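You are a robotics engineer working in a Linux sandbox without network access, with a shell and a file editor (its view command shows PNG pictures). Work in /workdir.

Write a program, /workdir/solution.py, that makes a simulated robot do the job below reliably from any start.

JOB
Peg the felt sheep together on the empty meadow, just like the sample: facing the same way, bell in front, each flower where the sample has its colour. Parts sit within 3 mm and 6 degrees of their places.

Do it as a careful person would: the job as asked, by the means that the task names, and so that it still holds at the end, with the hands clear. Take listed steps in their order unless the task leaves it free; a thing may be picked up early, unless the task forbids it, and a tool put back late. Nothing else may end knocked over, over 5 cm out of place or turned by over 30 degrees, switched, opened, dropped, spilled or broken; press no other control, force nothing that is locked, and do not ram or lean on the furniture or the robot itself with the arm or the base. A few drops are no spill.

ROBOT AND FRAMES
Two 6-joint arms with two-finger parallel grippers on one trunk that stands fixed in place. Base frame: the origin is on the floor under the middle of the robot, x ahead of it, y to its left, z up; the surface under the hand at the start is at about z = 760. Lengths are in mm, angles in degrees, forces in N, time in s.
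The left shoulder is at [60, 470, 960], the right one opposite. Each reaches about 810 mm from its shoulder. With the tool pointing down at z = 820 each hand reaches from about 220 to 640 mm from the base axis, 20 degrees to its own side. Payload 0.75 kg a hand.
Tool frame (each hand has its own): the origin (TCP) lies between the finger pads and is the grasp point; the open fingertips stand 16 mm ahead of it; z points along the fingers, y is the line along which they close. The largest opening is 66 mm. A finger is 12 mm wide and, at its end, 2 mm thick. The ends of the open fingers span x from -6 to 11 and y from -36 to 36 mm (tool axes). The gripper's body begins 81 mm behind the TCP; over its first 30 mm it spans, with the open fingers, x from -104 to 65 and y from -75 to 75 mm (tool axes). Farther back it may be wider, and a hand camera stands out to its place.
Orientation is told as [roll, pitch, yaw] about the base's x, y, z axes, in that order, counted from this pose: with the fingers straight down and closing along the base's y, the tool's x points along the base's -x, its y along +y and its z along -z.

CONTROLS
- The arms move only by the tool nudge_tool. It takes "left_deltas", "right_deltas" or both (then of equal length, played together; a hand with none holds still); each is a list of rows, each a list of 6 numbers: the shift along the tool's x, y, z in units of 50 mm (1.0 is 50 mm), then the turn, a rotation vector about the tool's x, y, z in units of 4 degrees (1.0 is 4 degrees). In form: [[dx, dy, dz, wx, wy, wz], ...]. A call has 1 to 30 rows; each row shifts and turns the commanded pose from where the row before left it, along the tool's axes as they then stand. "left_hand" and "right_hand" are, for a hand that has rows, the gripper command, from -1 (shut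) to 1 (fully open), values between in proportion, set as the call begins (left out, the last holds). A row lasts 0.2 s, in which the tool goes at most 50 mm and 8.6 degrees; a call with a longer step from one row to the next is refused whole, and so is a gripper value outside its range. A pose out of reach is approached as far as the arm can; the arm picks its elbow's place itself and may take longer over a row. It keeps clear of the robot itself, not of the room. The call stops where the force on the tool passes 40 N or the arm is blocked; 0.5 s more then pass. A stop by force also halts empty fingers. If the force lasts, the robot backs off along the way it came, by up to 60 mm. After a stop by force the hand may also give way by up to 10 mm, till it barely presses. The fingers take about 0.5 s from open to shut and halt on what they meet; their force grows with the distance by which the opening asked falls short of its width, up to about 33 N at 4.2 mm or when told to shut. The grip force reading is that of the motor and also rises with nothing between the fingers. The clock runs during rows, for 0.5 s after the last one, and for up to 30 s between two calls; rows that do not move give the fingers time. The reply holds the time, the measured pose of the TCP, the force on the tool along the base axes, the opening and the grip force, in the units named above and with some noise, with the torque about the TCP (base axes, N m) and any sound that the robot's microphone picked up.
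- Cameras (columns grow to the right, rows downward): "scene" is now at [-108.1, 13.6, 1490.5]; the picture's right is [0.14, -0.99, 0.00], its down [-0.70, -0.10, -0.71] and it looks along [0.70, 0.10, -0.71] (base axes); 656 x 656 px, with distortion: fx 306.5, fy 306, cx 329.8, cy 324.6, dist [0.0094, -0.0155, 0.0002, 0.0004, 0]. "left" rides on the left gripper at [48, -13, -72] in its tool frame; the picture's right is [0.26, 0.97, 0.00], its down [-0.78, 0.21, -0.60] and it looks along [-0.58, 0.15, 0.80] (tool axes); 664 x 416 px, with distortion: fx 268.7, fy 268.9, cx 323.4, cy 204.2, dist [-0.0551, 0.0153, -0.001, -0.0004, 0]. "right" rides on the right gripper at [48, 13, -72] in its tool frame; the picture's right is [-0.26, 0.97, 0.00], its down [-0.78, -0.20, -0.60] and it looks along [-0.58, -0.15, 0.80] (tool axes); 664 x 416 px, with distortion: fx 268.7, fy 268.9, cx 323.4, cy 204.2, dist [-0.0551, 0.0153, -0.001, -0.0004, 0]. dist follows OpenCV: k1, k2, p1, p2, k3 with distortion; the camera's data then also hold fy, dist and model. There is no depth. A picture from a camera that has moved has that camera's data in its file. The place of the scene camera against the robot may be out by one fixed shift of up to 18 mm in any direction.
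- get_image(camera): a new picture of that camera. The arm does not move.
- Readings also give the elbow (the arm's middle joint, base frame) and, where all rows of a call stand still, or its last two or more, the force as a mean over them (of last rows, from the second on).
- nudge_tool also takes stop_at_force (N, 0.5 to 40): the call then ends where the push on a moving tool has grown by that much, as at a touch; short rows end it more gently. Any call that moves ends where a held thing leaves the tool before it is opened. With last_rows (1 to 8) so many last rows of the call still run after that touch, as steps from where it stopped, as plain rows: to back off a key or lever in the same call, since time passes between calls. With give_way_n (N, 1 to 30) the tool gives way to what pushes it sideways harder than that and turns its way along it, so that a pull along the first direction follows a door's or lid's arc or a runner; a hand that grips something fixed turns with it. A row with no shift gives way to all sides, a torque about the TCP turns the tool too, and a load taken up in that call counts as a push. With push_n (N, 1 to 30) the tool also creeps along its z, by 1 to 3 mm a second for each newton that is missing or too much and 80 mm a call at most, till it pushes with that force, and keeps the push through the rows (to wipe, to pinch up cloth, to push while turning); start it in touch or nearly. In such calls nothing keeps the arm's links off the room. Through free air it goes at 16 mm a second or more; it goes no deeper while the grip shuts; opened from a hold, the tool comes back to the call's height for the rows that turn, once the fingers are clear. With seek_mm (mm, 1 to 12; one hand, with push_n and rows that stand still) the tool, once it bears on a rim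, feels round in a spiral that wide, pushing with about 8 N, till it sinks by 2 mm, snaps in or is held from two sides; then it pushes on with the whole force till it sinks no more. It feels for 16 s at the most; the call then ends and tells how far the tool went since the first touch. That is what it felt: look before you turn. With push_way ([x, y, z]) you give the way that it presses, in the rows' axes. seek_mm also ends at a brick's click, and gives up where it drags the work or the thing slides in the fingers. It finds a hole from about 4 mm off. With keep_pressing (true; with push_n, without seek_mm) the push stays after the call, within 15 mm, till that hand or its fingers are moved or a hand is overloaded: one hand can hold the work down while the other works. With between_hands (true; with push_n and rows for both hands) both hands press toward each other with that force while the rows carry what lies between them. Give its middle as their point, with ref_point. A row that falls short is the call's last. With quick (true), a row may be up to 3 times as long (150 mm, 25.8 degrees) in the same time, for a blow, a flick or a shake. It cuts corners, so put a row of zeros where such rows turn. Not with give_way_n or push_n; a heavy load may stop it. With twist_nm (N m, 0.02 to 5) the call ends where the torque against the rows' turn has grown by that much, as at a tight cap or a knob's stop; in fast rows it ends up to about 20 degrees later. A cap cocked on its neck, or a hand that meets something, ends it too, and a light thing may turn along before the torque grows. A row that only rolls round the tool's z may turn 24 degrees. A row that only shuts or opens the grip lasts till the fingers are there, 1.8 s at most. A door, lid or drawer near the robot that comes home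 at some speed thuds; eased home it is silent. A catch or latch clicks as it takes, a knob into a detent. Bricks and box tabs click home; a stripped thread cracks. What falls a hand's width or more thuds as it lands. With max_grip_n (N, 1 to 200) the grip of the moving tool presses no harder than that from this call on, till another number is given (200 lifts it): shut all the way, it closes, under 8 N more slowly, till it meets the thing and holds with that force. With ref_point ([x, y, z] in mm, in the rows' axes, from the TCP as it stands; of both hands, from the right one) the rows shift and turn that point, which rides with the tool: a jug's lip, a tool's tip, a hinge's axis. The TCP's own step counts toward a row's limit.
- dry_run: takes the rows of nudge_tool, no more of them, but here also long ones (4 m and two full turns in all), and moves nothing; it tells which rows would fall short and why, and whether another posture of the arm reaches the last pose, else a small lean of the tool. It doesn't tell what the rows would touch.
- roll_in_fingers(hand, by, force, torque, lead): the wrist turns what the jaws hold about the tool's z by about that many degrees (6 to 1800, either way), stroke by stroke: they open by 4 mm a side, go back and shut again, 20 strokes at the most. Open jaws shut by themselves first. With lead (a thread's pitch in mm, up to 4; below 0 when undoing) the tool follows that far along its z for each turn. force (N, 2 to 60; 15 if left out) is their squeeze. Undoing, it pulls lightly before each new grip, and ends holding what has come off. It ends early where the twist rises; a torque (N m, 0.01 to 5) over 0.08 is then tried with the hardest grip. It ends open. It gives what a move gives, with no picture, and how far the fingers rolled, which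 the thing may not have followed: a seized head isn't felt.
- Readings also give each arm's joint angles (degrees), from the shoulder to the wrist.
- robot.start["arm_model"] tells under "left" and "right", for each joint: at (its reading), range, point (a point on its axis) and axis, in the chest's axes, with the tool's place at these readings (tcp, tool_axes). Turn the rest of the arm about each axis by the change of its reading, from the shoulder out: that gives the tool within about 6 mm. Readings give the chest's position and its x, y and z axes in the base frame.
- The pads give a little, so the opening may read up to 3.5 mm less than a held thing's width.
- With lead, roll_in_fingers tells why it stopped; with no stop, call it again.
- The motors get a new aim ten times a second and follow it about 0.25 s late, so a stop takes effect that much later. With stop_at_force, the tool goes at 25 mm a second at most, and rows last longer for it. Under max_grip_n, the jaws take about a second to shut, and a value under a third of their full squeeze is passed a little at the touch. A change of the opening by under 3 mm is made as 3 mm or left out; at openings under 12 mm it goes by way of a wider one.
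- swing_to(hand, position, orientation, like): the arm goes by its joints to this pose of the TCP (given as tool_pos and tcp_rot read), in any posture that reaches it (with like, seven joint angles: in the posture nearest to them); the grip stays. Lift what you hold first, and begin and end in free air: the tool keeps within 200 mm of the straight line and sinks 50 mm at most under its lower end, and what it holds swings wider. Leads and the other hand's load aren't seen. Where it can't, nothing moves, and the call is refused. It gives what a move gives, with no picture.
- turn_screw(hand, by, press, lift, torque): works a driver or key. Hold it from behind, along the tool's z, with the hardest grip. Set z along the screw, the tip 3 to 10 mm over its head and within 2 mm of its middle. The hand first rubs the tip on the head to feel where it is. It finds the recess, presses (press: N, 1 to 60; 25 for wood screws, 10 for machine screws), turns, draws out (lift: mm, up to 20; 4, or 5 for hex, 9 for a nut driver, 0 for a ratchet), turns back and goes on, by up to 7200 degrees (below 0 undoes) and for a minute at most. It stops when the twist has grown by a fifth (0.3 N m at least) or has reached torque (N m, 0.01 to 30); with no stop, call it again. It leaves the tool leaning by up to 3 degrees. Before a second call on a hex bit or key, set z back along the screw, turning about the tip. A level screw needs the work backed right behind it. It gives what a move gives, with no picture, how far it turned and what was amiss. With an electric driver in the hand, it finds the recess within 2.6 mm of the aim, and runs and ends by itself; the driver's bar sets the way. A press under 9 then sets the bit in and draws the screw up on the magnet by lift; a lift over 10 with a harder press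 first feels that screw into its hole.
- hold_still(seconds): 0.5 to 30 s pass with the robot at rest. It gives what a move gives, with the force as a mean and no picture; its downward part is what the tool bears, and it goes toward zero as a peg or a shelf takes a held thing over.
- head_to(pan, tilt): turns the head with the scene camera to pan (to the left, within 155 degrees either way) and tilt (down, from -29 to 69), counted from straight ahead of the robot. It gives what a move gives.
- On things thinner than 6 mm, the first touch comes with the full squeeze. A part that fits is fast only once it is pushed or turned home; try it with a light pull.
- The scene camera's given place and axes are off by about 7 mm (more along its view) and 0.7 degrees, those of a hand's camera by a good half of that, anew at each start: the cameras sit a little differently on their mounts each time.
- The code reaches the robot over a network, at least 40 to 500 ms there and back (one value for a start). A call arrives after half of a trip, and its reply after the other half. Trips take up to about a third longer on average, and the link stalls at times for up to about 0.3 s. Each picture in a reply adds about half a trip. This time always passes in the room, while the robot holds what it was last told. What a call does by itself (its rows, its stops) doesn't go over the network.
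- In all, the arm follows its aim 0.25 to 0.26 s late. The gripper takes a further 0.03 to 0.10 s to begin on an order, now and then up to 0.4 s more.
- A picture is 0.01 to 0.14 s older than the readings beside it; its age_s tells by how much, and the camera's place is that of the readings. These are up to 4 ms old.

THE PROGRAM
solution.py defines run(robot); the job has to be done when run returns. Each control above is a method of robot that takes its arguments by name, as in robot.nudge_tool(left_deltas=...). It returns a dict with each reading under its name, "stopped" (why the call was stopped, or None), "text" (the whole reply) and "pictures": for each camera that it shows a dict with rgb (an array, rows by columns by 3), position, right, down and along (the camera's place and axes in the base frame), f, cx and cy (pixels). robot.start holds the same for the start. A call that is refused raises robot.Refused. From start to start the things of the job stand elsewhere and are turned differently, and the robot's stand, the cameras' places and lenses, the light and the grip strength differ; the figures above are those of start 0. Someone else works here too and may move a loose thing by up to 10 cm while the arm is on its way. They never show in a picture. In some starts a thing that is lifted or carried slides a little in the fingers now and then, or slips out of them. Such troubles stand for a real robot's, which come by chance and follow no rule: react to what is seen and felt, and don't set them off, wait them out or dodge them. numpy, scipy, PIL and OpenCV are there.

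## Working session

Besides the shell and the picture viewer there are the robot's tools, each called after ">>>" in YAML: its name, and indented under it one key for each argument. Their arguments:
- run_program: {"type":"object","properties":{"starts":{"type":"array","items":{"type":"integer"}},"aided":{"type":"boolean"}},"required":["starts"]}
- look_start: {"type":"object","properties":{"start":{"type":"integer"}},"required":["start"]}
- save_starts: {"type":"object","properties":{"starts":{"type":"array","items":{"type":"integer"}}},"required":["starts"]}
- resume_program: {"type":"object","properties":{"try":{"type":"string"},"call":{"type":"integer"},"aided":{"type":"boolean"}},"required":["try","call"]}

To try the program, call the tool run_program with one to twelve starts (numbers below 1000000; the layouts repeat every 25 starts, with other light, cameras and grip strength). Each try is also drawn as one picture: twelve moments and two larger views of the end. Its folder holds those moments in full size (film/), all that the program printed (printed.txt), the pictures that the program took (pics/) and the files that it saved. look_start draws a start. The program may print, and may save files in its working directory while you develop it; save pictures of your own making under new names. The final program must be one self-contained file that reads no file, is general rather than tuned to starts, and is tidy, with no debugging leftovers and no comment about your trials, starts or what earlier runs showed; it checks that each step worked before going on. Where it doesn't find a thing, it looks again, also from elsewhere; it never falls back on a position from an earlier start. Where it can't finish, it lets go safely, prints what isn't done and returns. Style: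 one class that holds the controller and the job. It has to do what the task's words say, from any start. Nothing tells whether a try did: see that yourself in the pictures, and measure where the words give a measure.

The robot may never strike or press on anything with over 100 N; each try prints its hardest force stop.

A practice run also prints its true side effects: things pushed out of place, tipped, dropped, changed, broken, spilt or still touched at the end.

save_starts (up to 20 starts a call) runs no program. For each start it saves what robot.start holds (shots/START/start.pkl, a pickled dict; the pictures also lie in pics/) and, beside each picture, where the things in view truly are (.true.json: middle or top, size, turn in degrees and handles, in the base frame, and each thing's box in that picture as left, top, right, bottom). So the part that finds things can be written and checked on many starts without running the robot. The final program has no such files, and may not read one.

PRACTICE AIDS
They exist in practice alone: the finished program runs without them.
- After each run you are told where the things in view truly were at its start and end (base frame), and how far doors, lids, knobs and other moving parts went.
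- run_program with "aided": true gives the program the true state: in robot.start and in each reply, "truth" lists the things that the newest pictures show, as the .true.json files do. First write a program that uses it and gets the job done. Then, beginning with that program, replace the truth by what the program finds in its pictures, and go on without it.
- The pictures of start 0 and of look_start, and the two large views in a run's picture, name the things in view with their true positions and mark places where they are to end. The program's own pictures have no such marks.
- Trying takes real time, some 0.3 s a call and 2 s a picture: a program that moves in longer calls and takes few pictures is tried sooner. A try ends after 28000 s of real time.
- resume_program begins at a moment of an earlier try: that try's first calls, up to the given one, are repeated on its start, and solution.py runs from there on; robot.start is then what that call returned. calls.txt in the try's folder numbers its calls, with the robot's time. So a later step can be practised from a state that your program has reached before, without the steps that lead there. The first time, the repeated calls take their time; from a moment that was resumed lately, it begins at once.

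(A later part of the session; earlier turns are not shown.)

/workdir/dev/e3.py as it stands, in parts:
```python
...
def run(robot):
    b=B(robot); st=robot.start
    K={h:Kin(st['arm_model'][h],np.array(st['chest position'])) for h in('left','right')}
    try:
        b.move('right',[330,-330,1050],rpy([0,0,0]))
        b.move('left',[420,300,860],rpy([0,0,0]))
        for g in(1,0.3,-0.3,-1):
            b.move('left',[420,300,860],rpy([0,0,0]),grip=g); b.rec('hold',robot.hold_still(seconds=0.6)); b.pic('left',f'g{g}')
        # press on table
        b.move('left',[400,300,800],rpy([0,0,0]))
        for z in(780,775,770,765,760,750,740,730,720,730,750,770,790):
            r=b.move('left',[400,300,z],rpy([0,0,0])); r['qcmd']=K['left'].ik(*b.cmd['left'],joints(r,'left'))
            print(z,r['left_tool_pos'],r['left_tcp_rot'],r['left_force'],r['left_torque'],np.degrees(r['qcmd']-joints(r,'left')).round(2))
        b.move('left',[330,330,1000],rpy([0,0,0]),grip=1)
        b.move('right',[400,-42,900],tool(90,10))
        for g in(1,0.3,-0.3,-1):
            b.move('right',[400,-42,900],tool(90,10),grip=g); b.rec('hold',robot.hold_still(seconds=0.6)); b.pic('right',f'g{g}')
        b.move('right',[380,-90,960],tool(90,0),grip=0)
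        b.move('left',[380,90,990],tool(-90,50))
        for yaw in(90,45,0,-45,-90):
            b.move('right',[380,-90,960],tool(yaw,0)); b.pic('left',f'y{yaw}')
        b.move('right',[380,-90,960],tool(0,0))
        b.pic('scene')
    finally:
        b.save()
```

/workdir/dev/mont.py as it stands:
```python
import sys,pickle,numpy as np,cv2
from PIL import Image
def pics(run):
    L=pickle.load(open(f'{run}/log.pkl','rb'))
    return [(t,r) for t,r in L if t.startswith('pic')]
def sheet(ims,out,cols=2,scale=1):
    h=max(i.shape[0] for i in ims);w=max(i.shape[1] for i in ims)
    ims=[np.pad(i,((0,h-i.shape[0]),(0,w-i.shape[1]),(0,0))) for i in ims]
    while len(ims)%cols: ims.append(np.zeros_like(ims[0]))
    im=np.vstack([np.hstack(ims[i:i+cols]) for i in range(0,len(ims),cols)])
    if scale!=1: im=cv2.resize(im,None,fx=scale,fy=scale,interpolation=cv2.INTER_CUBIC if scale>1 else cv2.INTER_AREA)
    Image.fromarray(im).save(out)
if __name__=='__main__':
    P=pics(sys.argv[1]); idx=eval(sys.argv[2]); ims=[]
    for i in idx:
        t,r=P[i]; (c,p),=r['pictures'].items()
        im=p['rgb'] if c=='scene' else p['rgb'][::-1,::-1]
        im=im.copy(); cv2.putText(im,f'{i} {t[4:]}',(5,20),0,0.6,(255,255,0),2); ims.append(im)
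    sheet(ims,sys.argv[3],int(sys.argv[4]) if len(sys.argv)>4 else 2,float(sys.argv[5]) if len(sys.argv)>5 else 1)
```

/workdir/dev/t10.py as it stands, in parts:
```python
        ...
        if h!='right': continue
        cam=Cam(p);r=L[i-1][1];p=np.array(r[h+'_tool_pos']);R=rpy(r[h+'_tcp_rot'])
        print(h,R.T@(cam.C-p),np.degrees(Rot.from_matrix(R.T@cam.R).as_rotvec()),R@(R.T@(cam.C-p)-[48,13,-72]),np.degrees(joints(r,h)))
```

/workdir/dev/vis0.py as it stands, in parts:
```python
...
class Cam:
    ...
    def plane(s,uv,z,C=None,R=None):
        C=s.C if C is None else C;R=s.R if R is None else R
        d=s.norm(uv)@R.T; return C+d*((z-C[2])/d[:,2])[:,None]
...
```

```bash
mkdir -p /workdir/src; cd /workdir; cat > src/a_geom.py <<'E'
"""Peg the felt sheep together on the empty meadow, like the sample.

Lengths are in mm, angles in degrees, poses are 4 x 4 matrices in the base frame.
"""
import itertools
from types import SimpleNamespace as Record

import cv2
import numpy as np
from scipy import ndimage
from scipy.optimize import least_squares
from scipy.spatial import ConvexHull
from scipy.spatial.transform import Rotation

TABLE = 760.0
HANDS = ("left", "right")
OTHER = {"left": "right", "right": "left"}
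FULL_OPEN = 66.0


# ---------------------------------------------------------------- geometry

def shift(x=0.0, y=0.0, z=0.0):
    pose = np.eye(4)
    pose[:3, 3] = x, y, z
    return pose


def turn(axis, angle):
    """Rotation about one axis; an array of angles gives an array of poses."""
    angle = np.radians(angle)
    i, j = {"x": (1, 2), "y": (2, 0), "z": (0, 1)}[axis]
    pose = np.zeros(np.shape(angle) + (4, 4)) + np.eye(4)
    pose[..., i, i] = pose[..., j, j] = np.cos(angle)
    pose[..., j, i] = np.sin(angle)
    pose[..., i, j] = -np.sin(angle)
    return pose


def twist(six):
    """Pose from a shift and a rotation vector."""
    pose = shift(*six[:3])
    pose[:3, :3] = Rotation.from_rotvec(np.radians(six[3:])).as_matrix()
    return pose


def untwist(pose):
    return np.r_[pose[:3, 3], np.degrees(Rotation.from_matrix(pose[:3, :3]).as_rotvec())]


def inv(pose):
    return np.linalg.inv(pose)


def carry(pose, points):
    """Points (n x 3) moved by one pose, or by each of an array of poses."""
    return np.asarray(points, float) @ np.swapaxes(pose[..., :3, :3], -1, -2) + (
        pose[..., None, :3, 3] if pose.ndim > 2 else pose[:3, 3])


def norm(vectors):
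    return np.linalg.norm(vectors, axis=-1)


def wrap(angle):
    return (angle + 180.0) % 360.0 - 180.0


def heading(vector):
    return np.degrees(np.arctan2(vector[1], vector[0]))


def angle_between(a, b):
    return np.degrees(np.arccos(np.clip(np.sum(a * b, -1) / norm(a) / norm(b), -1, 1)))


def difference(pose, reference):
    """Shift and rotation, in base axes, that lead from the reference to the pose."""
    return np.r_[pose[:3, 3] - reference[:3, 3], untwist(pose @ inv(reference))[3:]]


def blend(a, b, share):
    step = difference(b, a) * share
    return shift(*(a[:3, 3] + step[:3])) @ twist(np.r_[0, 0, 0, step[3:]]) @ shift(*-a[:3, 3]) @ a


def pointing(azimuth, lean, spin=0.0):
    """Tool orientation: the fingers lean from straight down toward the azimuth."""
    return turn("z", azimuth) @ turn("y", -np.asarray(lean)) @ turn("z", spin) @ turn("y", 180.0)


# ---------------------------------------------------------------- arm kinematics

def arm_geometry(start, hand):
    """Link lengths and joint ranges of a six-joint arm with a spherical wrist."""
    model = start["arm_model"][hand]
    points = np.array(model["point"]) + start["chest position"]
    shoulder, elbow, wrist = points[1], points[3], points[5]
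    bend = angle_between(elbow - shoulder, wrist - elbow) - model["at"][3]
    return Record(
        shoulder=shoulder, upper=norm(elbow - shoulder), fore=norm(wrist - elbow), crank=-bend,
        tool=norm(np.array(model["tcp"]) + start["chest position"] - wrist),
        sense=np.sign(model["axis"][0][2]), range=np.array(model["range"])[[0, 1, 3, 4, 5, 6]])


def forward(arm, joints):
    """Frames of the elbow, the wrist and the tool."""
    q = np.moveaxis(np.asarray(joints, float), -1, 0)
    elbow = (shift(*arm.shoulder) @ turn("z", arm.sense * q[0]) @ turn("y", q[1] + arm.crank)
             @ shift(z=arm.upper))
    wrist = elbow @ turn("y", q[2] - arm.crank) @ shift(z=arm.fore)
    tool = (wrist @ turn("z", arm.sense * q[3]) @ turn("y", q[4]) @ turn("z", arm.sense * q[5])
            @ shift(z=arm.tool))
    return elbow, wrist, tool


def inverse(arm, tool):
    """Joint angles with the elbow up and the wrist bent down; NaN where out of reach."""
    reach = tool[..., :3, 3] - arm.tool * tool[..., :3, 2] - arm.shoulder
    azimuth = np.degrees(np.arctan2(reach[..., 1], reach[..., 0]))
    with np.errstate(invalid="ignore"):
        bend = np.arccos((norm(reach) ** 2 - arm.upper ** 2 - arm.fore ** 2) / (2 * arm.upper * arm.fore))
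    upper = np.degrees(np.arctan2(norm(reach[..., :2]), reach[..., 2])
                       - np.arctan2(arm.fore * np.sin(bend), arm.upper + arm.fore * np.cos(bend)))
    bend = np.degrees(bend)
    rest = turn("y", -upper - bend) @ turn("z", -azimuth) @ tool
    return np.stack([
        arm.sense * azimuth, upper - arm.crank, bend + arm.crank,
        arm.sense * np.degrees(np.arctan2(rest[..., 1, 2], rest[..., 0, 2])),
        np.degrees(np.arccos(np.clip(rest[..., 2, 2], -1, 1))),
        arm.sense * np.degrees(np.arctan2(rest[..., 2, 1], -rest[..., 2, 0]))], -1)


def read_pose(reply, hand):
    roll, pitch, yaw = reply[hand + "_tcp_rot"]
    return (shift(*reply[hand + "_tool_pos"]) @ turn("z", yaw) @ turn("y", pitch) @ turn("x", roll)
            @ turn("y", 180.0))

E
cat > src/c_vision.py <<'E'

# ---------------------------------------------------------------- pictures

def given_camera(picture):
    pose = shift(*picture["position"])
    pose[:3, :3] = Rotation.from_matrix(np.c_[picture["right"], picture["down"], picture["along"]]).as_matrix()
    return pose


def make_view(picture, pose):
    """A picture with its camera's pose, colour-balanced on the table's wood."""
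    rgb = cv2.GaussianBlur(picture["rgb"].astype(np.float32), (0, 0), 0.6)
    sample = rgb[::4, ::4].reshape(-1, 3)
    red, green, blue = sample.T + 1
    wood = (red > 70) & (red > 1.05 * green) & (red < 1.45 * green) & (green > 1.05 * blue) & (green < 1.5 * blue)
    if wood.sum() > 200:
        bright = sample[wood][green[wood] >= np.percentile(green[wood], 40)]
        rgb *= WOOD_COLOUR / np.median(bright, 0)
    lens = np.array([[picture["f"], 0, picture["cx"]], [0, picture.get("fy", picture["f"]), picture["cy"]], [0, 0, 1]])
    return Record(rgb=rgb, pose=pose, lens=lens, dist=np.array(picture.get("dist", np.zeros(5)), float),
                  size=np.array(rgb.shape[1::-1]), maps={})


def to_pixels(view, local):
    """Pixels of points given in the camera's axes; far outside for what the lens cannot see."""
    x, y = np.moveaxis(local[..., :2] / np.maximum(local[..., 2:], 1.0), -1, 0)
    k1, k2, p1, p2, k3 = view.dist
    r2 = np.minimum(x * x + y * y, 2.5)
    gain = 1 + r2 * (k1 + r2 * (k2 + r2 * k3))
    bent = np.stack([x * gain + 2 * p1 * x * y + p2 * (r2 + 2 * x * x),
                     y * gain + 2 * p2 * x * y + p1 * (r2 + 2 * y * y)], -1)
    return bent * view.lens[[0, 1], [0, 1]] + view.lens[:2, 2]


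def project(view, points):
    return to_pixels(view, carry(inv(view.pose), points))


def rays(view, pixels):
    flat = cv2.undistortPointsIter(np.asarray(pixels, float).reshape(-1, 1, 2), view.lens, view.dist,
                                   None, None, (3, 20, 1e-6)).reshape(-1, 2)
    ways = np.c_[flat, np.ones(len(flat))] @ view.pose[:3, :3].T
    return ways / norm(ways)[:, None]


def on_level(view, pixels, height):
    """Where the rays through these pixels meet a level plane."""
    ways, eye = rays(view, pixels), view.pose[:3, 3]
    return eye + ways * ((height - eye[2]) / np.minimum(ways[:, 2], -1e-3))[:, None]


def in_picture(view, pixels, margin=0.0):
    return np.all((pixels >= margin) & (pixels <= view.size - 1 - margin), -1)


def sample(image, pixels):
    pixels = pixels.astype(np.float32)
    return cv2.remap(image, pixels[..., 0], pixels[..., 1], cv2.INTER_LINEAR, borderMode=cv2.BORDER_REPLICATE)


def ramp(value, zero, one):
    return np.clip((value - zero) / (one - zero), 0, 1)


def likeness(view, stuff):
    """How much each pixel looks like this stuff, from 0 to 1."""
    if stuff not in view.maps:
        if stuff.startswith("not "):
            view.maps[stuff] = 1 - likeness(view, stuff[4:])
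        else:
            red, green, blue = cv2.split(view.rgb)
            total = red + green + blue + 20
            view.maps[stuff] = LOOKS[stuff](
                Record(light=(total - 20) / 3, warm=(red - blue) / total, rosy=(red - green) / total,
                       lime=(green - blue) / total)).astype(np.float32)
    return view.maps[stuff]


def darker_than_around(light, size):
    around = cv2.morphologyEx(light, cv2.MORPH_CLOSE, np.ones((size, size), np.uint8))
    return (light + 4) / (around + 4)


WOOD_COLOUR = np.array([200.0, 160.0, 130.0], np.float32)
LOOKS = {
    "finger": lambda c: ramp(c.light, 100, 60),
    "black": lambda c: ramp(c.light, 115, 80) * ramp(np.abs(c.warm), 0.12, 0.06) * ramp(np.abs(c.rosy), 0.09, 0.05),
    "wool": lambda c: ramp(c.light, 70, 110) * ramp(np.abs(c.warm), 0.115, 0.075) * ramp(np.abs(c.rosy), 0.07, 0.04),
    "white": lambda c: ramp(c.light, 70, 120) * ramp(np.abs(c.warm), 0.14, 0.08) * ramp(np.abs(c.rosy), 0.10, 0.05),
    "grass": lambda c: ramp(c.rosy, -0.04, -0.12) * ramp(c.lime, 0.05, 0.12) * ramp(c.light, 30, 55),
    "red": lambda c: ramp(c.rosy, 0.2, 0.33) * ramp(np.abs(c.lime), 0.13, 0.08),
    "gold": lambda c: ramp(c.lime, 0.13, 0.22) * ramp(c.rosy, -0.02, 0.03),
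    "peg": lambda c: ramp(c.lime, 0.05, 0.10) * ramp(c.rosy, 0.02, 0.06) * ramp(c.light, 25, 45),
    "skin": lambda c: ramp(c.rosy - 1.5 * c.lime, 0.035, 0.085) * ramp(c.light, 75, 110) * ramp(c.rosy, 0.26, 0.2),
    "pit": lambda c: ramp(darker_than_around(c.light, 25), 0.8, 0.45),
    "stem": lambda c: ramp(darker_than_around(c.light, 31), 0.85, 0.55) * ramp(c.rosy, 0.05, 0.0),
    "yellow": lambda c: ramp(c.lime, 0.16, 0.26) * ramp(c.rosy, 0.19, 0.13) * ramp(c.rosy, -0.06, -0.02),
    "orange": lambda c: ramp(c.lime, 0.09, 0.14) * ramp(c.rosy, 0.16, 0.23),
    "pink": lambda c: ramp(c.lime, 0.0, -0.05) * ramp(c.rosy, 0.1, 0.17),
    "blue": lambda c: ramp(c.warm, -0.08, -0.17) * ramp(c.light, 40, 65),
}


# ---------------------------------------------------------------- fitting shapes to pictures

def hit_depths(eye, ways, pose, piece):
    """How far each ray goes before it enters a convex piece; infinite where it misses."""
    eye, ways = carry(inv(pose), eye), ways @ pose[:3, :3]
    depths = np.full(len(ways), np.inf)
    ahead = ways @ (piece.centre - eye)
    near = np.flatnonzero(np.sum((piece.centre - eye) ** 2) - ahead ** 2 < piece.radius ** 2)
    if len(near):
        slope = ways[near] @ piece.planes[:, :3].T
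        cross = -(piece.planes[:, :3] @ eye + piece.planes[:, 3]) / np.where(np.abs(slope) < 1e-9, 1e-9, slope)
        enter = np.where(slope < 0, cross, 0.0).max(1)
        leave = np.where(slope >= 0, cross, np.inf).min(1)
        depths[near] = np.where(enter < leave, enter, np.inf)
    return depths


def outline(view, thing, scene, spacing=2.5):
    """Points on the outlines of a thing's pieces which nothing in the scene hides."""
    eye = view.pose[:3, 3]
    found = []
    for index, piece in enumerate(thing.shape):
        points = carry(thing.pose, piece.points)
        local = carry(inv(view.pose), points)
        if piece.stuff is None or local[:, 2].min() < 15:
            continue
        if piece.facing is not None and angle_between(thing.pose[:3, :3] @ piece.facing, eye - points[0]) > 76:
            continue
        pixels = to_pixels(view, local)
        ring = cv2.convexHull(pixels.astype(np.float32), returnPoints=False)[:, 0]
        side = np.roll(pixels[ring], -1, 0) - pixels[ring]
        ends = np.cumsum(norm(side))
        count = int(np.clip(ends[-1] / spacing, 10, 120))
        at = (np.arange(count) + 0.5) * ends[-1] / count
        k = np.searchsorted(ends, at)
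        share = ((ends[k] - at) / norm(side)[k])[:, None]
        normals = side[k, ::-1] * [1, -1] / norm(side)[k, None]
        width = np.ptp(pixels[ring] @ normals.T, axis=0)
        found.append(np.c_[points[ring[k]] * share + points[np.roll(ring, -1)[k]] * (1 - share),
                           normals, width, np.full(count, index)])
    found = np.concatenate(found + [np.zeros((0, 7))])
    pixels = project(view, found[:, :3])
    keep = in_picture(view, pixels, 4)
    found, pixels = found[keep], pixels[keep]
    points, normals, owner = found[:, :3], found[:, 3:5], found[:, 6].astype(int)
    stuff = np.array([piece.stuff or "" for piece in thing.shape])[owner]
    keep = np.ones(len(points), bool)
    if len(points):
        ways = rays(view, np.r_[pixels - normals, pixels + 2 * normals])
        depth = np.tile(norm(points - eye), 2)
        behind, beyond = np.full(len(points), np.inf), np.full(len(points), "", object)
        for other in scene:
            for index, piece in enumerate(other.shape):
                if piece.facing is None and piece.solid:
                    hits = hit_depths(eye, ways, other.pose, piece)
                    if other is thing:
                        hits[np.tile(owner == index, 2)] = np.inf
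                        hits[np.tile([p.facing is not None and p.on == index for p in thing.shape], 1)[
                            np.tile(owner, 2)]] = np.inf
                    keep &= ~np.any((hits < depth - 1.5).reshape(2, -1), 0)
                    closer = hits[len(points):] < behind
                    behind[closer], beyond[closer] = hits[len(points):][closer], piece.like
        keep &= beyond != stuff
    return Record(points=points[keep], pixels=pixels[keep], normals=normals[keep], width=found[keep, 5],
                  owner=owner[keep], stuff=stuff[keep])


def find_edges(view, line, search):
    """For each outline point: how far out the picture's edge lies, and how clear it is."""
    steps = np.arange(-search - 4, search + 4.01, 0.5)
    spots = line.pixels[:, None] + steps[None, :, None] * line.normals[:, None]
    alike = np.zeros(spots.shape[:2])
    for stuff in set(line.stuff):
        alike[line.stuff == stuff] = sample(likeness(view, stuff), spots[line.stuff == stuff])
    sums = np.c_[np.zeros(len(alike)), np.cumsum(alike, 1)]
    at = np.arange(8, len(steps) - 8)
    clear = (sums[:, at] - sums[:, at - 5] - sums[:, at + 6] + sums[:, at + 1]) / 5
    best = np.argmax(clear * (1 - 0.4 * (steps[at] / search) ** 2), 1)
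    rows = np.arange(len(best))
    colours = sample(view.rgb, spots)[rows[:, None], at[best, None] + np.arange(-5, 6)]
    inner, outer = colours[:, :2].mean(1), colours[:, -2:].mean(1)
    inside = np.einsum("nkc,nc->nk", colours - outer[:, None], inner - outer) / (
        np.sum((inner - outer) ** 2, 1)[:, None] + 1)
    offset = steps[at[best]] + 0.5 * np.clip(inside, -0.1, 1.1).sum(1) - 2.75
    return offset, ramp(clear[rows, best], 0.15, 0.6) * ramp(norm(inner - outer), 8, 30)


def motion_rows(view, line, frame):
    """How far the outline points move outward in the picture per mm and degree of this frame."""
    local = carry(inv(view.pose), line.points)
    pull = np.c_[line.normals, -np.sum(line.normals * local[:, :2], 1) / local[:, 2]]
    pull = pull * (view.lens[0, 0] / local[:, 2:]) @ view.pose[:3, :3].T @ frame[:3, :3]
    return np.c_[pull, np.radians(np.cross(carry(inv(frame), line.points), pull))]


def fit(views, things, others=(), searches=(8, 4, 2.5, 2), view_doubt=None):
    """Move the things, each within its doubt, till their outlines lie on the pictures' edges.

    With view_doubt the views after the first may move too. Each thing is left with its
    match (the share of its outline that was found), its count of outline points and its spread."""
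    movers = list(things) + (list(views[1:]) if view_doubt is not None else [])
    doubts = np.concatenate([thing.doubt for thing in things] + [view_doubt] * (len(movers) - len(things)))
    begin = [mover.pose for mover in movers]
    pivots = [pose @ shift(*thing.pivot) for pose, thing in zip(begin, things)]
    pivots += [shift(*pivots[0][:3, 3])] * (len(movers) - len(things))
    state = np.zeros(len(doubts))
    for search in searches:
        rows, offsets, weights, owners, pieces = [np.zeros((0, len(state)))], [[]], [[]], [[]], [[]]
        for v, view in enumerate(views):
            scene = list(things) + list(others) + list(getattr(view, "fingers", ()))
            for t, thing in enumerate(things):
                line = outline(view, thing, scene)
                if len(line.points):
                    offset, weight = find_edges(view, line, search)
                    block = np.zeros((len(offset), len(state)))
                    block[:, 6 * t:6 * t + 6] = motion_rows(view, line, pivots[t] @ twist(state[6 * t:6 * t + 6]))
                    if v and view_doubt is not None:
                        k = len(things) + v - 1
                        block[:, 6 * k:6 * k + 6] = -motion_rows(view, line, pivots[k])
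                    trust = np.array([piece.trust for piece in thing.shape])[line.owner]
                    rows.append(block)
                    offsets.append(offset)
                    weights.append(np.c_[weight, trust].T)
                    owners.append(np.full(len(offset), t))
                    pieces.append(line.owner)
        rows, offsets, owners, pieces = map(np.concatenate, (rows, offsets, owners, pieces))
        clear, trust = np.concatenate([np.zeros((2, 0))] + weights[1:], 1)
        step = np.zeros(len(state))
        for slack in np.geomspace(search, max(search / 4, 0.7), 5):
            weight = clear * trust / (1 + ((offsets - rows @ step) / slack) ** 2 * np.minimum(trust, 1)) ** 2
            normal = rows.T @ (rows * weight[:, None]) + np.diag(doubts ** -2.0)
            step = np.linalg.solve(normal, rows.T @ (weight * offsets) - state / doubts ** 2)
        state += step
        for k, mover in enumerate(movers):
            mover.pose = pivots[k] @ twist(state[6 * k:6 * k + 6]) @ inv(pivots[k]) @ begin[k]
    found = np.minimum(2 * clear, 1) * (np.abs(offsets - rows @ step) * np.sqrt(np.minimum(trust, 1)) < 1.3)
    spread = np.linalg.inv(normal)
    for t, thing in enumerate(things):
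        mine = owners == t
        thing.count = int(mine.sum())
        thing.match = float(found[mine].sum() / max(thing.count, 1))
        thing.found = np.bincount(pieces[mine].astype(int), found[mine], len(thing.shape))
        thing.seen = np.bincount(pieces[mine].astype(int), minlength=len(thing.shape))
        thing.spread = spread[6 * t:6 * t + 6, 6 * t:6 * t + 6]
        thing.moved = state[6 * t:6 * t + 6]

E
cat > src/b_shapes.py <<'E'

# ---------------------------------------------------------------- shapes
# A shape is a list of convex pieces. A piece with a facing is a mark or a hole's mouth on another.

def piece(points, stuff, facing=None, on=0, trust=1.0, like=None, solid=True):
    points = np.array(points, float)
    centre = (points.min(0) + points.max(0)) / 2
    planes = None if facing is not None else np.unique(ConvexHull(points).equations.round(4), axis=0)
    return Record(points=points, stuff=stuff, like=like or stuff, facing=facing and np.array(facing, float), on=on,
                  trust=trust, solid=solid, centre=centre, radius=norm(points - centre).max(), planes=planes)


def ring(a, b=None, z=0.0, x=0.0, y=0.0, count=20):
    angle = np.linspace(0, 2 * np.pi, count, endpoint=False)
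    grow = 2 / (1 + np.cos(np.pi / count))
    return np.c_[x + grow * a * np.cos(angle), y + grow * (b or a) * np.sin(angle), np.full(count, z)]


def turned(*profile, x=0.0, y=0.0):
    """Points of a round body from (height, radius) pairs."""
    return np.concatenate([ring(radius, z=z, x=x, y=y) for z, radius in profile])


def squared(*profile, x=0.0, y=0.0):
    """Points of a four-sided body from (height, half length, half width) triples."""
    return np.array([(x + i * a, y + j * b, z) for z, a, b in profile for i in (-1, 1) for j in (-1, 1)])


def ovoid(radii, centre=(0, 0, 0), power=2.0, count=140):
    k = np.arange(count) + 0.5
    z = 1 - 2 * k / count
    ways = np.c_[np.sqrt(1 - z * z) * np.cos(2.39996 * k), np.sqrt(1 - z * z) * np.sin(2.39996 * k), z]
    ways /= np.sum(np.abs(ways) ** power, 1)[:, None] ** (1 / power)
    return ways * (1 + 1.7 / count) * radii + centre


def place(shape, pose, doubt=(3, 3, 3, 3, 3, 3), pivot=(0, 0, 0)):
    return Record(shape=shape, pose=pose, doubt=np.array(doubt, float), pivot=pivot)

E
cat > dev/lib.py <<'E'
import sys,pickle,glob,json,time
import numpy as np,cv2
from PIL import Image
np.set_printoptions(precision=2,suppress=True,linewidth=180)
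for _f in sorted(glob.glob('/workdir/src/*.py')): exec(compile(open(_f).read(),_f,'exec'))
sys.path.insert(0,'/workdir/dev')
from mont import sheet
def load(run): return pickle.load(open(f'/workdir/runs/{run}/log.pkl','rb'))
def shots(run):
    """(tag, camera, picture, last reading)"""
    out=[];last=None
    for t,r in load(run):
        if t.startswith('pic'):
            (h,p),=r['pictures'].items(); out.append((t[4:],h,p,last))
        elif 'left_tool_pos' in r: last=r
    return out
def draw(view,things,others=(),zoom=4,size=None,centre=None,label='',search=2.5,flip=True):
    lines=[outline(view,t,list(things)+list(others)+list(getattr(view,'fingers',()))) for t in things]
    allp=np.concatenate([l.pixels for l in lines]+[np.zeros((0,2))])
    if not len(allp): allp=np.array([view.size/2])
    c=(allp.min(0)+allp.max(0))/2 if centre is None else np.array(centre)
    if size is None: size=np.ptp(allp,axis=0)+30
    size=np.broadcast_to(size,2)
    o=c-size/2
    M=np.array([[zoom,0,-o[0]*zoom],[0,zoom,-o[1]*zoom]])
    im=cv2.warpAffine(np.clip(view.rgb,0,255),M,tuple(int(x) for x in size*zoom),flags=cv2.INTER_CUBIC)
    im=(255*(np.clip(im,0,255)/255)**0.75).astype(np.uint8)
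    for l in lines:
        if not len(l.pixels): continue
        off,w=find_edges(view,l,search)
        for p,n,d,k in zip(l.pixels,l.normals,off,w):
            a=((p-o)*zoom*8).astype(int);b=((p+n*d-o)*zoom*8).astype(int)
            if k>0.2: cv2.line(im,tuple(a),tuple(b),(255,255,0),1,cv2.LINE_AA,3)
            cv2.circle(im,tuple(a),8,(0,255,255) if k>0.2 else (255,0,0),-1,cv2.LINE_AA,3)
    if flip: im=im[::-1,::-1].copy()
    cv2.putText(im,label,(3,14),0,0.45,(255,255,255),3);cv2.putText(im,label,(3,14),0,0.45,(0,0,160),1)
    return im
E
cat > dev/t11.py <<'E'
exec(open('/workdir/dev/lib.py').read())
st=pickle.load(open('shots/5/start.pkl','rb'))
for h in HANDS:
    a=arm_geometry(st,h);print(a)
    for t,r in load('005_start5')[::23]:
        if h+'_tool_pos' in r:
            q=inverse(a,read_pose(r,h));print(q-np.array(r[h+'_joint angles'])[[0,1,3,4,5,6]],difference(forward(a,q)[2],read_pose(r,h)))
ims=[]
for s,h in[(0,'left'),(6,'left'),(6,'right'),(7,'right'),(14,'left'),(24,'right'),(17,'right'),(12,'right')]:
    p=pickle.load(open(f'shots/{s}/start.pkl','rb'))['pictures'][h];v=make_view(p,given_camera(p))
    col={'black':(90,90,90),'wool':(255,255,255),'grass':(0,200,0),'red':(255,0,0),'skin':(0,255,255),'yellow':(255,255,0),'orange':(255,128,0),'pink':(255,0,255),'blue':(0,0,255)}
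    im=sum(likeness(v,k)[...,None]*np.array(c) for k,c in col.items())
    ims+=[np.clip(v.rgb,0,255).astype(np.uint8)[::-1,::-1],np.clip(im,0,255).astype(np.uint8)[::-1,::-1]]
sheet(ims,'v_a.png',4,0.7)
E
python3 dev/t11.py
```

```text
namespace(shoulder=array([ 59.9, 470. , 960.1]), upper=np.float64(305.82931514163255), fore=np.float64(299.9987333306592), crank=np.float64(11.230629806862396), tool=np.float64(199.74999374217757), sense=np.float64(-1.0), range=array([[-175.,  175.],
       [-104.,   70.],
       [   2.,  178.],
       [-175.,  175.],
       [-105.,  126.],
       [-175.,  175.]]))
[-0.   -0.01  0.01 -0.03 -0.11  0.08] [ 0. -0.  0.  0.  0.  0.]
[ 0.    0.01 -0.06  0.04 -0.03 -0.01] [0. 0. 0. 0. 0. 0.]
[-0.01  0.01  0.01  0.04 -0.    0.08] [-0. -0.  0.  0.  0.  0.]
[-0.01  0.04  0.03 -0.03  0.    0.06] [ 0. -0. -0. -0. -0. -0.]
namespace(shoulder=array([  59.9, -470. ,  960.1]), upper=np.float64(305.80778276557965), fore=np.float64(300.0074832400019), crank=np.float64(11.228393510663153), tool=np.float64(199.74218382705246), sense=np.float64(1.0), range=array([[-175.,  175.],
       [-104.,   70.],
       [   2.,  178.],
       [-175.,  175.],
       [-105.,  126.],
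       [-175.,  175.]]))
[-0.04 -0.    0.06  0.   -0.04  0.04] [ 0.  0. -0.  0. -0. -0.]
[-0.02  0.03 -0.11 -0.03  0.06  0.03] [ 0.  0. -0.  0. -0.  0.]
[ 0.05 -0.03  0.15 -0.02 -0.18  0.07] [-0.  0.  0. -0. -0.  0.]
[ 0.04  0.06 -0.08 -0.07  0.03  0.03] [ 0. -0.  0.  0. -0.  0.]
```

View /workdir/v_a.png

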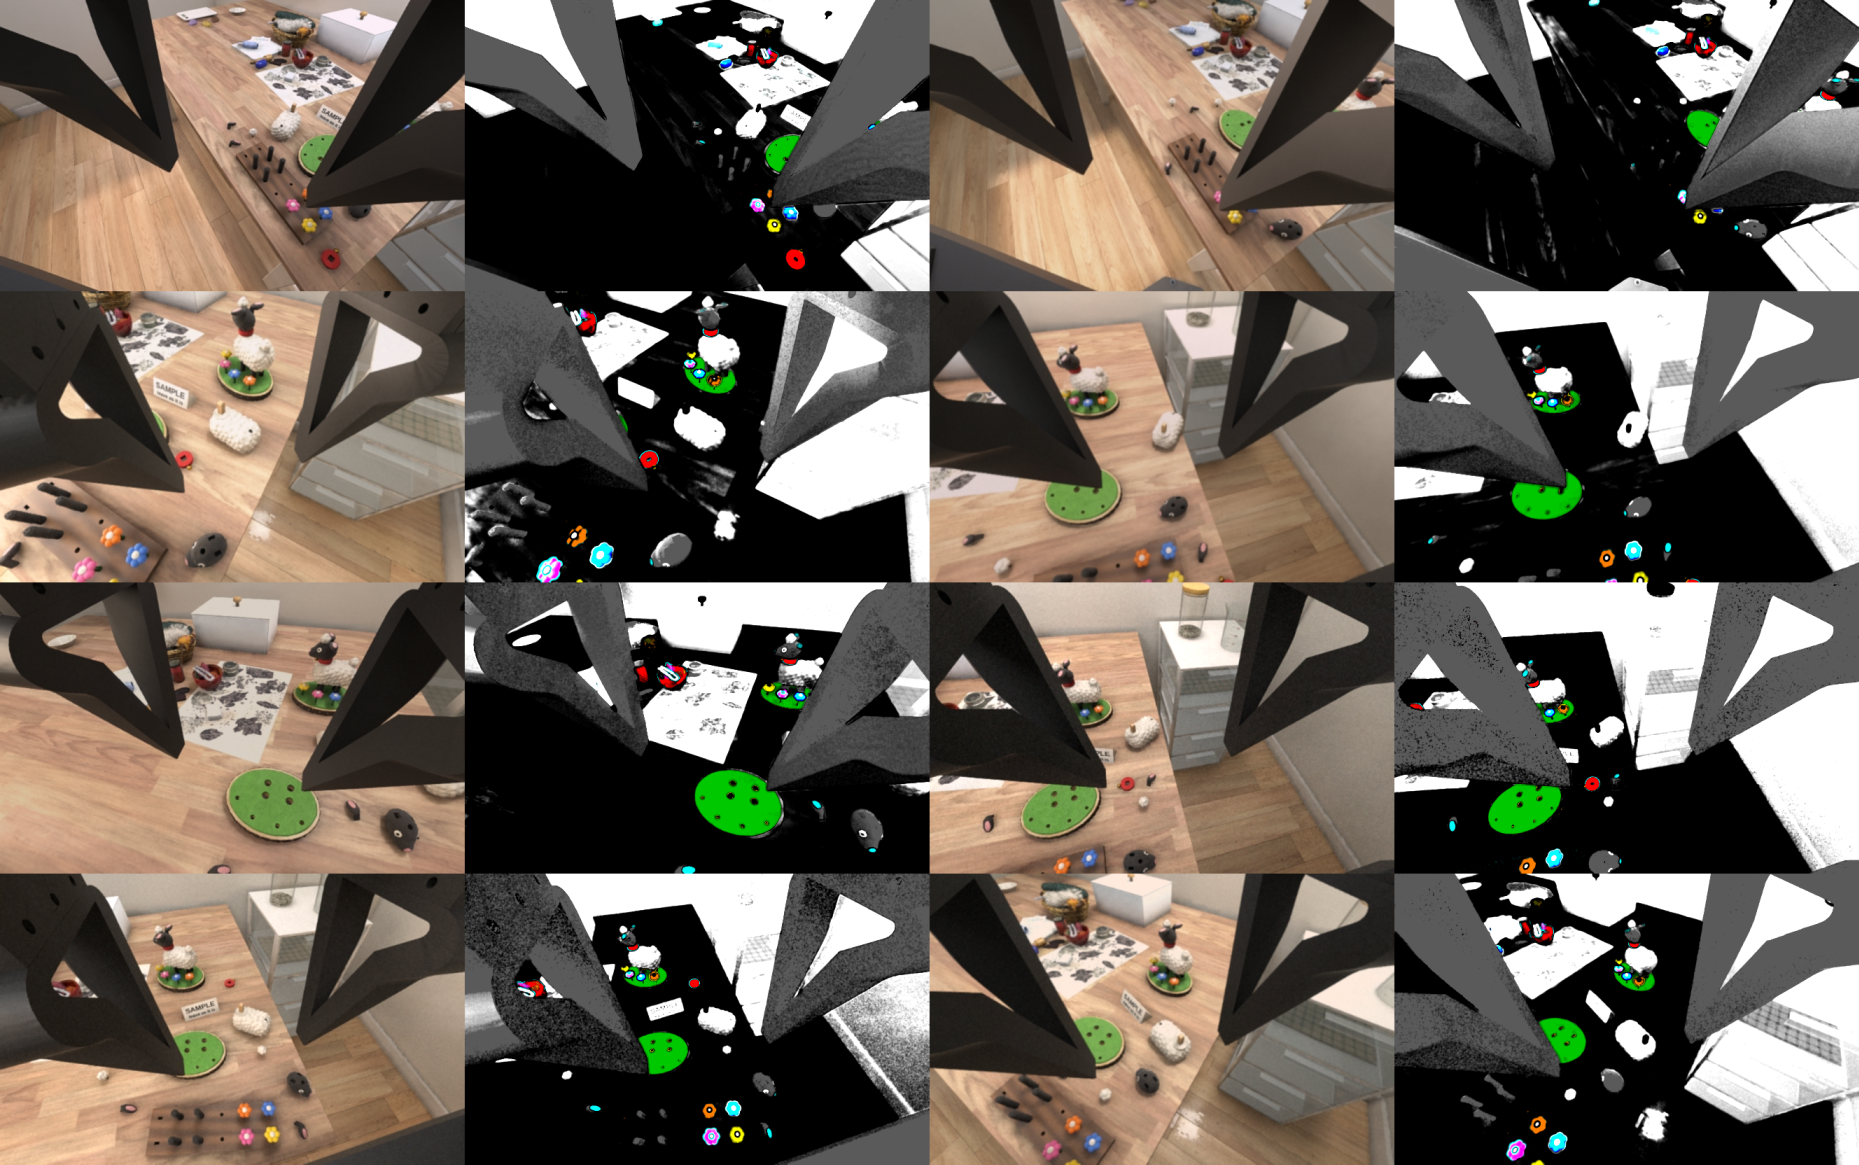

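```bash
cd /workdir && ls . dev src runs && cat src/a_geom.py && cat src/b_shapes.py
```

```text
.:
dev
m1.py
m2.py
pics
runs
shots
solution.py
src
start0
tl.py
v_a.png
v_b.png
v_c.png
v_layouts.png
v_scenes.png

dev:
base0.py
crop.py
e1.py
e2.py
e3.py
kin.py
lib.py
mont.py
pnp.pkl
t1.py
t10.py
t11.py
t2.py
t3.py
t4.py
t5.py
t6.py
t7.py
t8.py
t9.py
vis0.py

runs:
002_start1
004_start5
005_start4
005_start5
006_start5

src:
a_geom.py
b_shapes.py
c_vision.py
"""Peg the felt sheep together on the empty meadow, like the sample.

Lengths are in mm, angles in degrees, poses are 4 x 4 matrices in the base frame.
"""
import itertools
from types import SimpleNamespace as Record

import cv2
import numpy as np
from scipy import ndimage
from scipy.optimize import least_squares
from scipy.spatial import ConvexHull
from scipy.spatial.transform import Rotation

TABLE = 760.0
HANDS = ("left", "right")
OTHER = {"left": "right", "right": "left"}
FULL_OPEN = 66.0


# ---------------------------------------------------------------- geometry

def shift(x=0.0, y=0.0, z=0.0):
    pose = np.eye(4)
    pose[:3, 3] = x, y, z
    return pose


def turn(axis, angle):
    """Rotation about one axis; an array of angles gives an array of poses."""
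    angle = np.radians(angle)
    i, j = {"x": (1, 2), "y": (2, 0), "z": (0, 1)}[axis]
    pose = np.zeros(np.shape(angle) + (4, 4)) + np.eye(4)
    pose[..., i, i] = pose[..., j, j] = np.cos(angle)
    pose[..., j, i] = np.sin(angle)
    pose[..., i, j] = -np.sin(angle)
    return pose


def twist(six):
    """Pose from a shift and a rotation vector."""
    pose = shift(*six[:3])
    pose[:3, :3] = Rotation.from_rotvec(np.radians(six[3:])).as_matrix()
    return pose


def untwist(pose):
    return np.r_[pose[:3, 3], np.degrees(Rotation.from_matrix(pose[:3, :3]).as_rotvec())]


def inv(pose):
    return np.linalg.inv(pose)


def carry(pose, points):
    """Points (n x 3) moved by one pose, or by each of an array of poses."""
    return np.asarray(points, float) @ np.swapaxes(pose[..., :3, :3], -1, -2) + (
        pose[..., None, :3, 3] if pose.ndim > 2 else pose[:3, 3])


def norm(vectors):
    return np.linalg.norm(vectors, axis=-1)


def wrap(angle):
    return (angle + 180.0) % 360.0 - 180.0


def heading(vector):
    return np.degrees(np.arctan2(vector[1], vector[0]))


def angle_between(a, b):
    return np.degrees(np.arccos(np.clip(np.sum(a * b, -1) / norm(a) / norm(b), -1, 1)))


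def difference(pose, reference):
    """Shift and rotation, in base axes, that lead from the reference to the pose."""
    return np.r_[pose[:3, 3] - reference[:3, 3], untwist(pose @ inv(reference))[3:]]


def blend(a, b, share):
    step = difference(b, a) * share
    return shift(*(a[:3, 3] + step[:3])) @ twist(np.r_[0, 0, 0, step[3:]]) @ shift(*-a[:3, 3]) @ a


def pointing(azimuth, lean, spin=0.0):
    """Tool orientation: the fingers lean from straight down toward the azimuth."""
    return turn("z", azimuth) @ turn("y", -np.asarray(lean)) @ turn("z", spin) @ turn("y", 180.0)


# ---------------------------------------------------------------- arm kinematics

def arm_geometry(start, hand):
    """Link lengths and joint ranges of a six-joint arm with a spherical wrist."""
    model = start["arm_model"][hand]
    points = np.array(model["point"]) + start["chest position"]
    shoulder, elbow, wrist = points[1], points[3], points[5]
    bend = angle_between(elbow - shoulder, wrist - elbow) - model["at"][3]
    return Record(
        shoulder=shoulder, upper=norm(elbow - shoulder), fore=norm(wrist - elbow), crank=-bend,
        tool=norm(np.array(model["tcp"]) + start["chest position"] - wrist),
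        sense=np.sign(model["axis"][0][2]), range=np.array(model["range"])[[0, 1, 3, 4, 5, 6]])


def forward(arm, joints):
    """Frames of the elbow, the wrist and the tool."""
    q = np.moveaxis(np.asarray(joints, float), -1, 0)
    elbow = (shift(*arm.shoulder) @ turn("z", arm.sense * q[0]) @ turn("y", q[1] + arm.crank)
             @ shift(z=arm.upper))
    wrist = elbow @ turn("y", q[2] - arm.crank) @ shift(z=arm.fore)
    tool = (wrist @ turn("z", arm.sense * q[3]) @ turn("y", q[4]) @ turn("z", arm.sense * q[5])
            @ shift(z=arm.tool))
    return elbow, wrist, tool


def inverse(arm, tool):
    """Joint angles with the elbow up and the wrist bent down; NaN where out of reach."""
    reach = tool[..., :3, 3] - arm.tool * tool[..., :3, 2] - arm.shoulder
    azimuth = np.degrees(np.arctan2(reach[..., 1], reach[..., 0]))
    with np.errstate(invalid="ignore"):
        bend = np.arccos((norm(reach) ** 2 - arm.upper ** 2 - arm.fore ** 2) / (2 * arm.upper * arm.fore))
    upper = np.degrees(np.arctan2(norm(reach[..., :2]), reach[..., 2])
                       - np.arctan2(arm.fore * np.sin(bend), arm.upper + arm.fore * np.cos(bend)))
    bend = np.degrees(bend)
    rest = turn("y", -upper - bend) @ turn("z", -azimuth) @ tool
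    return np.stack([
        arm.sense * azimuth, upper - arm.crank, bend + arm.crank,
        arm.sense * np.degrees(np.arctan2(rest[..., 1, 2], rest[..., 0, 2])),
        np.degrees(np.arccos(np.clip(rest[..., 2, 2], -1, 1))),
        arm.sense * np.degrees(np.arctan2(rest[..., 2, 1], -rest[..., 2, 0]))], -1)


def read_pose(reply, hand):
    roll, pitch, yaw = reply[hand + "_tcp_rot"]
    return (shift(*reply[hand + "_tool_pos"]) @ turn("z", yaw) @ turn("y", pitch) @ turn("x", roll)
            @ turn("y", 180.0))


# ---------------------------------------------------------------- shapes
# A shape is a list of convex pieces. A piece with a facing is a mark or a hole's mouth on another.

def piece(points, stuff, facing=None, on=0, trust=1.0, like=None, solid=True):
    points = np.array(points, float)
    centre = (points.min(0) + points.max(0)) / 2
    planes = None if facing is not None else np.unique(ConvexHull(points).equations.round(4), axis=0)
    return Record(points=points, stuff=stuff, like=like or stuff, facing=facing and np.array(facing, float), on=on,
                  trust=trust, solid=solid, centre=centre, radius=norm(points - centre).max(), planes=planes)


def ring(a, b=None, z=0.0, x=0.0, y=0.0, count=20):
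    angle = np.linspace(0, 2 * np.pi, count, endpoint=False)
    grow = 2 / (1 + np.cos(np.pi / count))
    return np.c_[x + grow * a * np.cos(angle), y + grow * (b or a) * np.sin(angle), np.full(count, z)]


def turned(*profile, x=0.0, y=0.0):
    """Points of a round body from (height, radius) pairs."""
    return np.concatenate([ring(radius, z=z, x=x, y=y) for z, radius in profile])


def squared(*profile, x=0.0, y=0.0):
    """Points of a four-sided body from (height, half length, half width) triples."""
    return np.array([(x + i * a, y + j * b, z) for z, a, b in profile for i in (-1, 1) for j in (-1, 1)])


def ovoid(radii, centre=(0, 0, 0), power=2.0, count=140):
    k = np.arange(count) + 0.5
    z = 1 - 2 * k / count
    ways = np.c_[np.sqrt(1 - z * z) * np.cos(2.39996 * k), np.sqrt(1 - z * z) * np.sin(2.39996 * k), z]
    ways /= np.sum(np.abs(ways) ** power, 1)[:, None] ** (1 / power)
    return ways * (1 + 1.7 / count) * radii + centre


def place(shape, pose, doubt=(3, 3, 3, 3, 3, 3), pivot=(0, 0, 0)):
    return Record(shape=shape, pose=pose, doubt=np.array(doubt, float), pivot=pivot)
```

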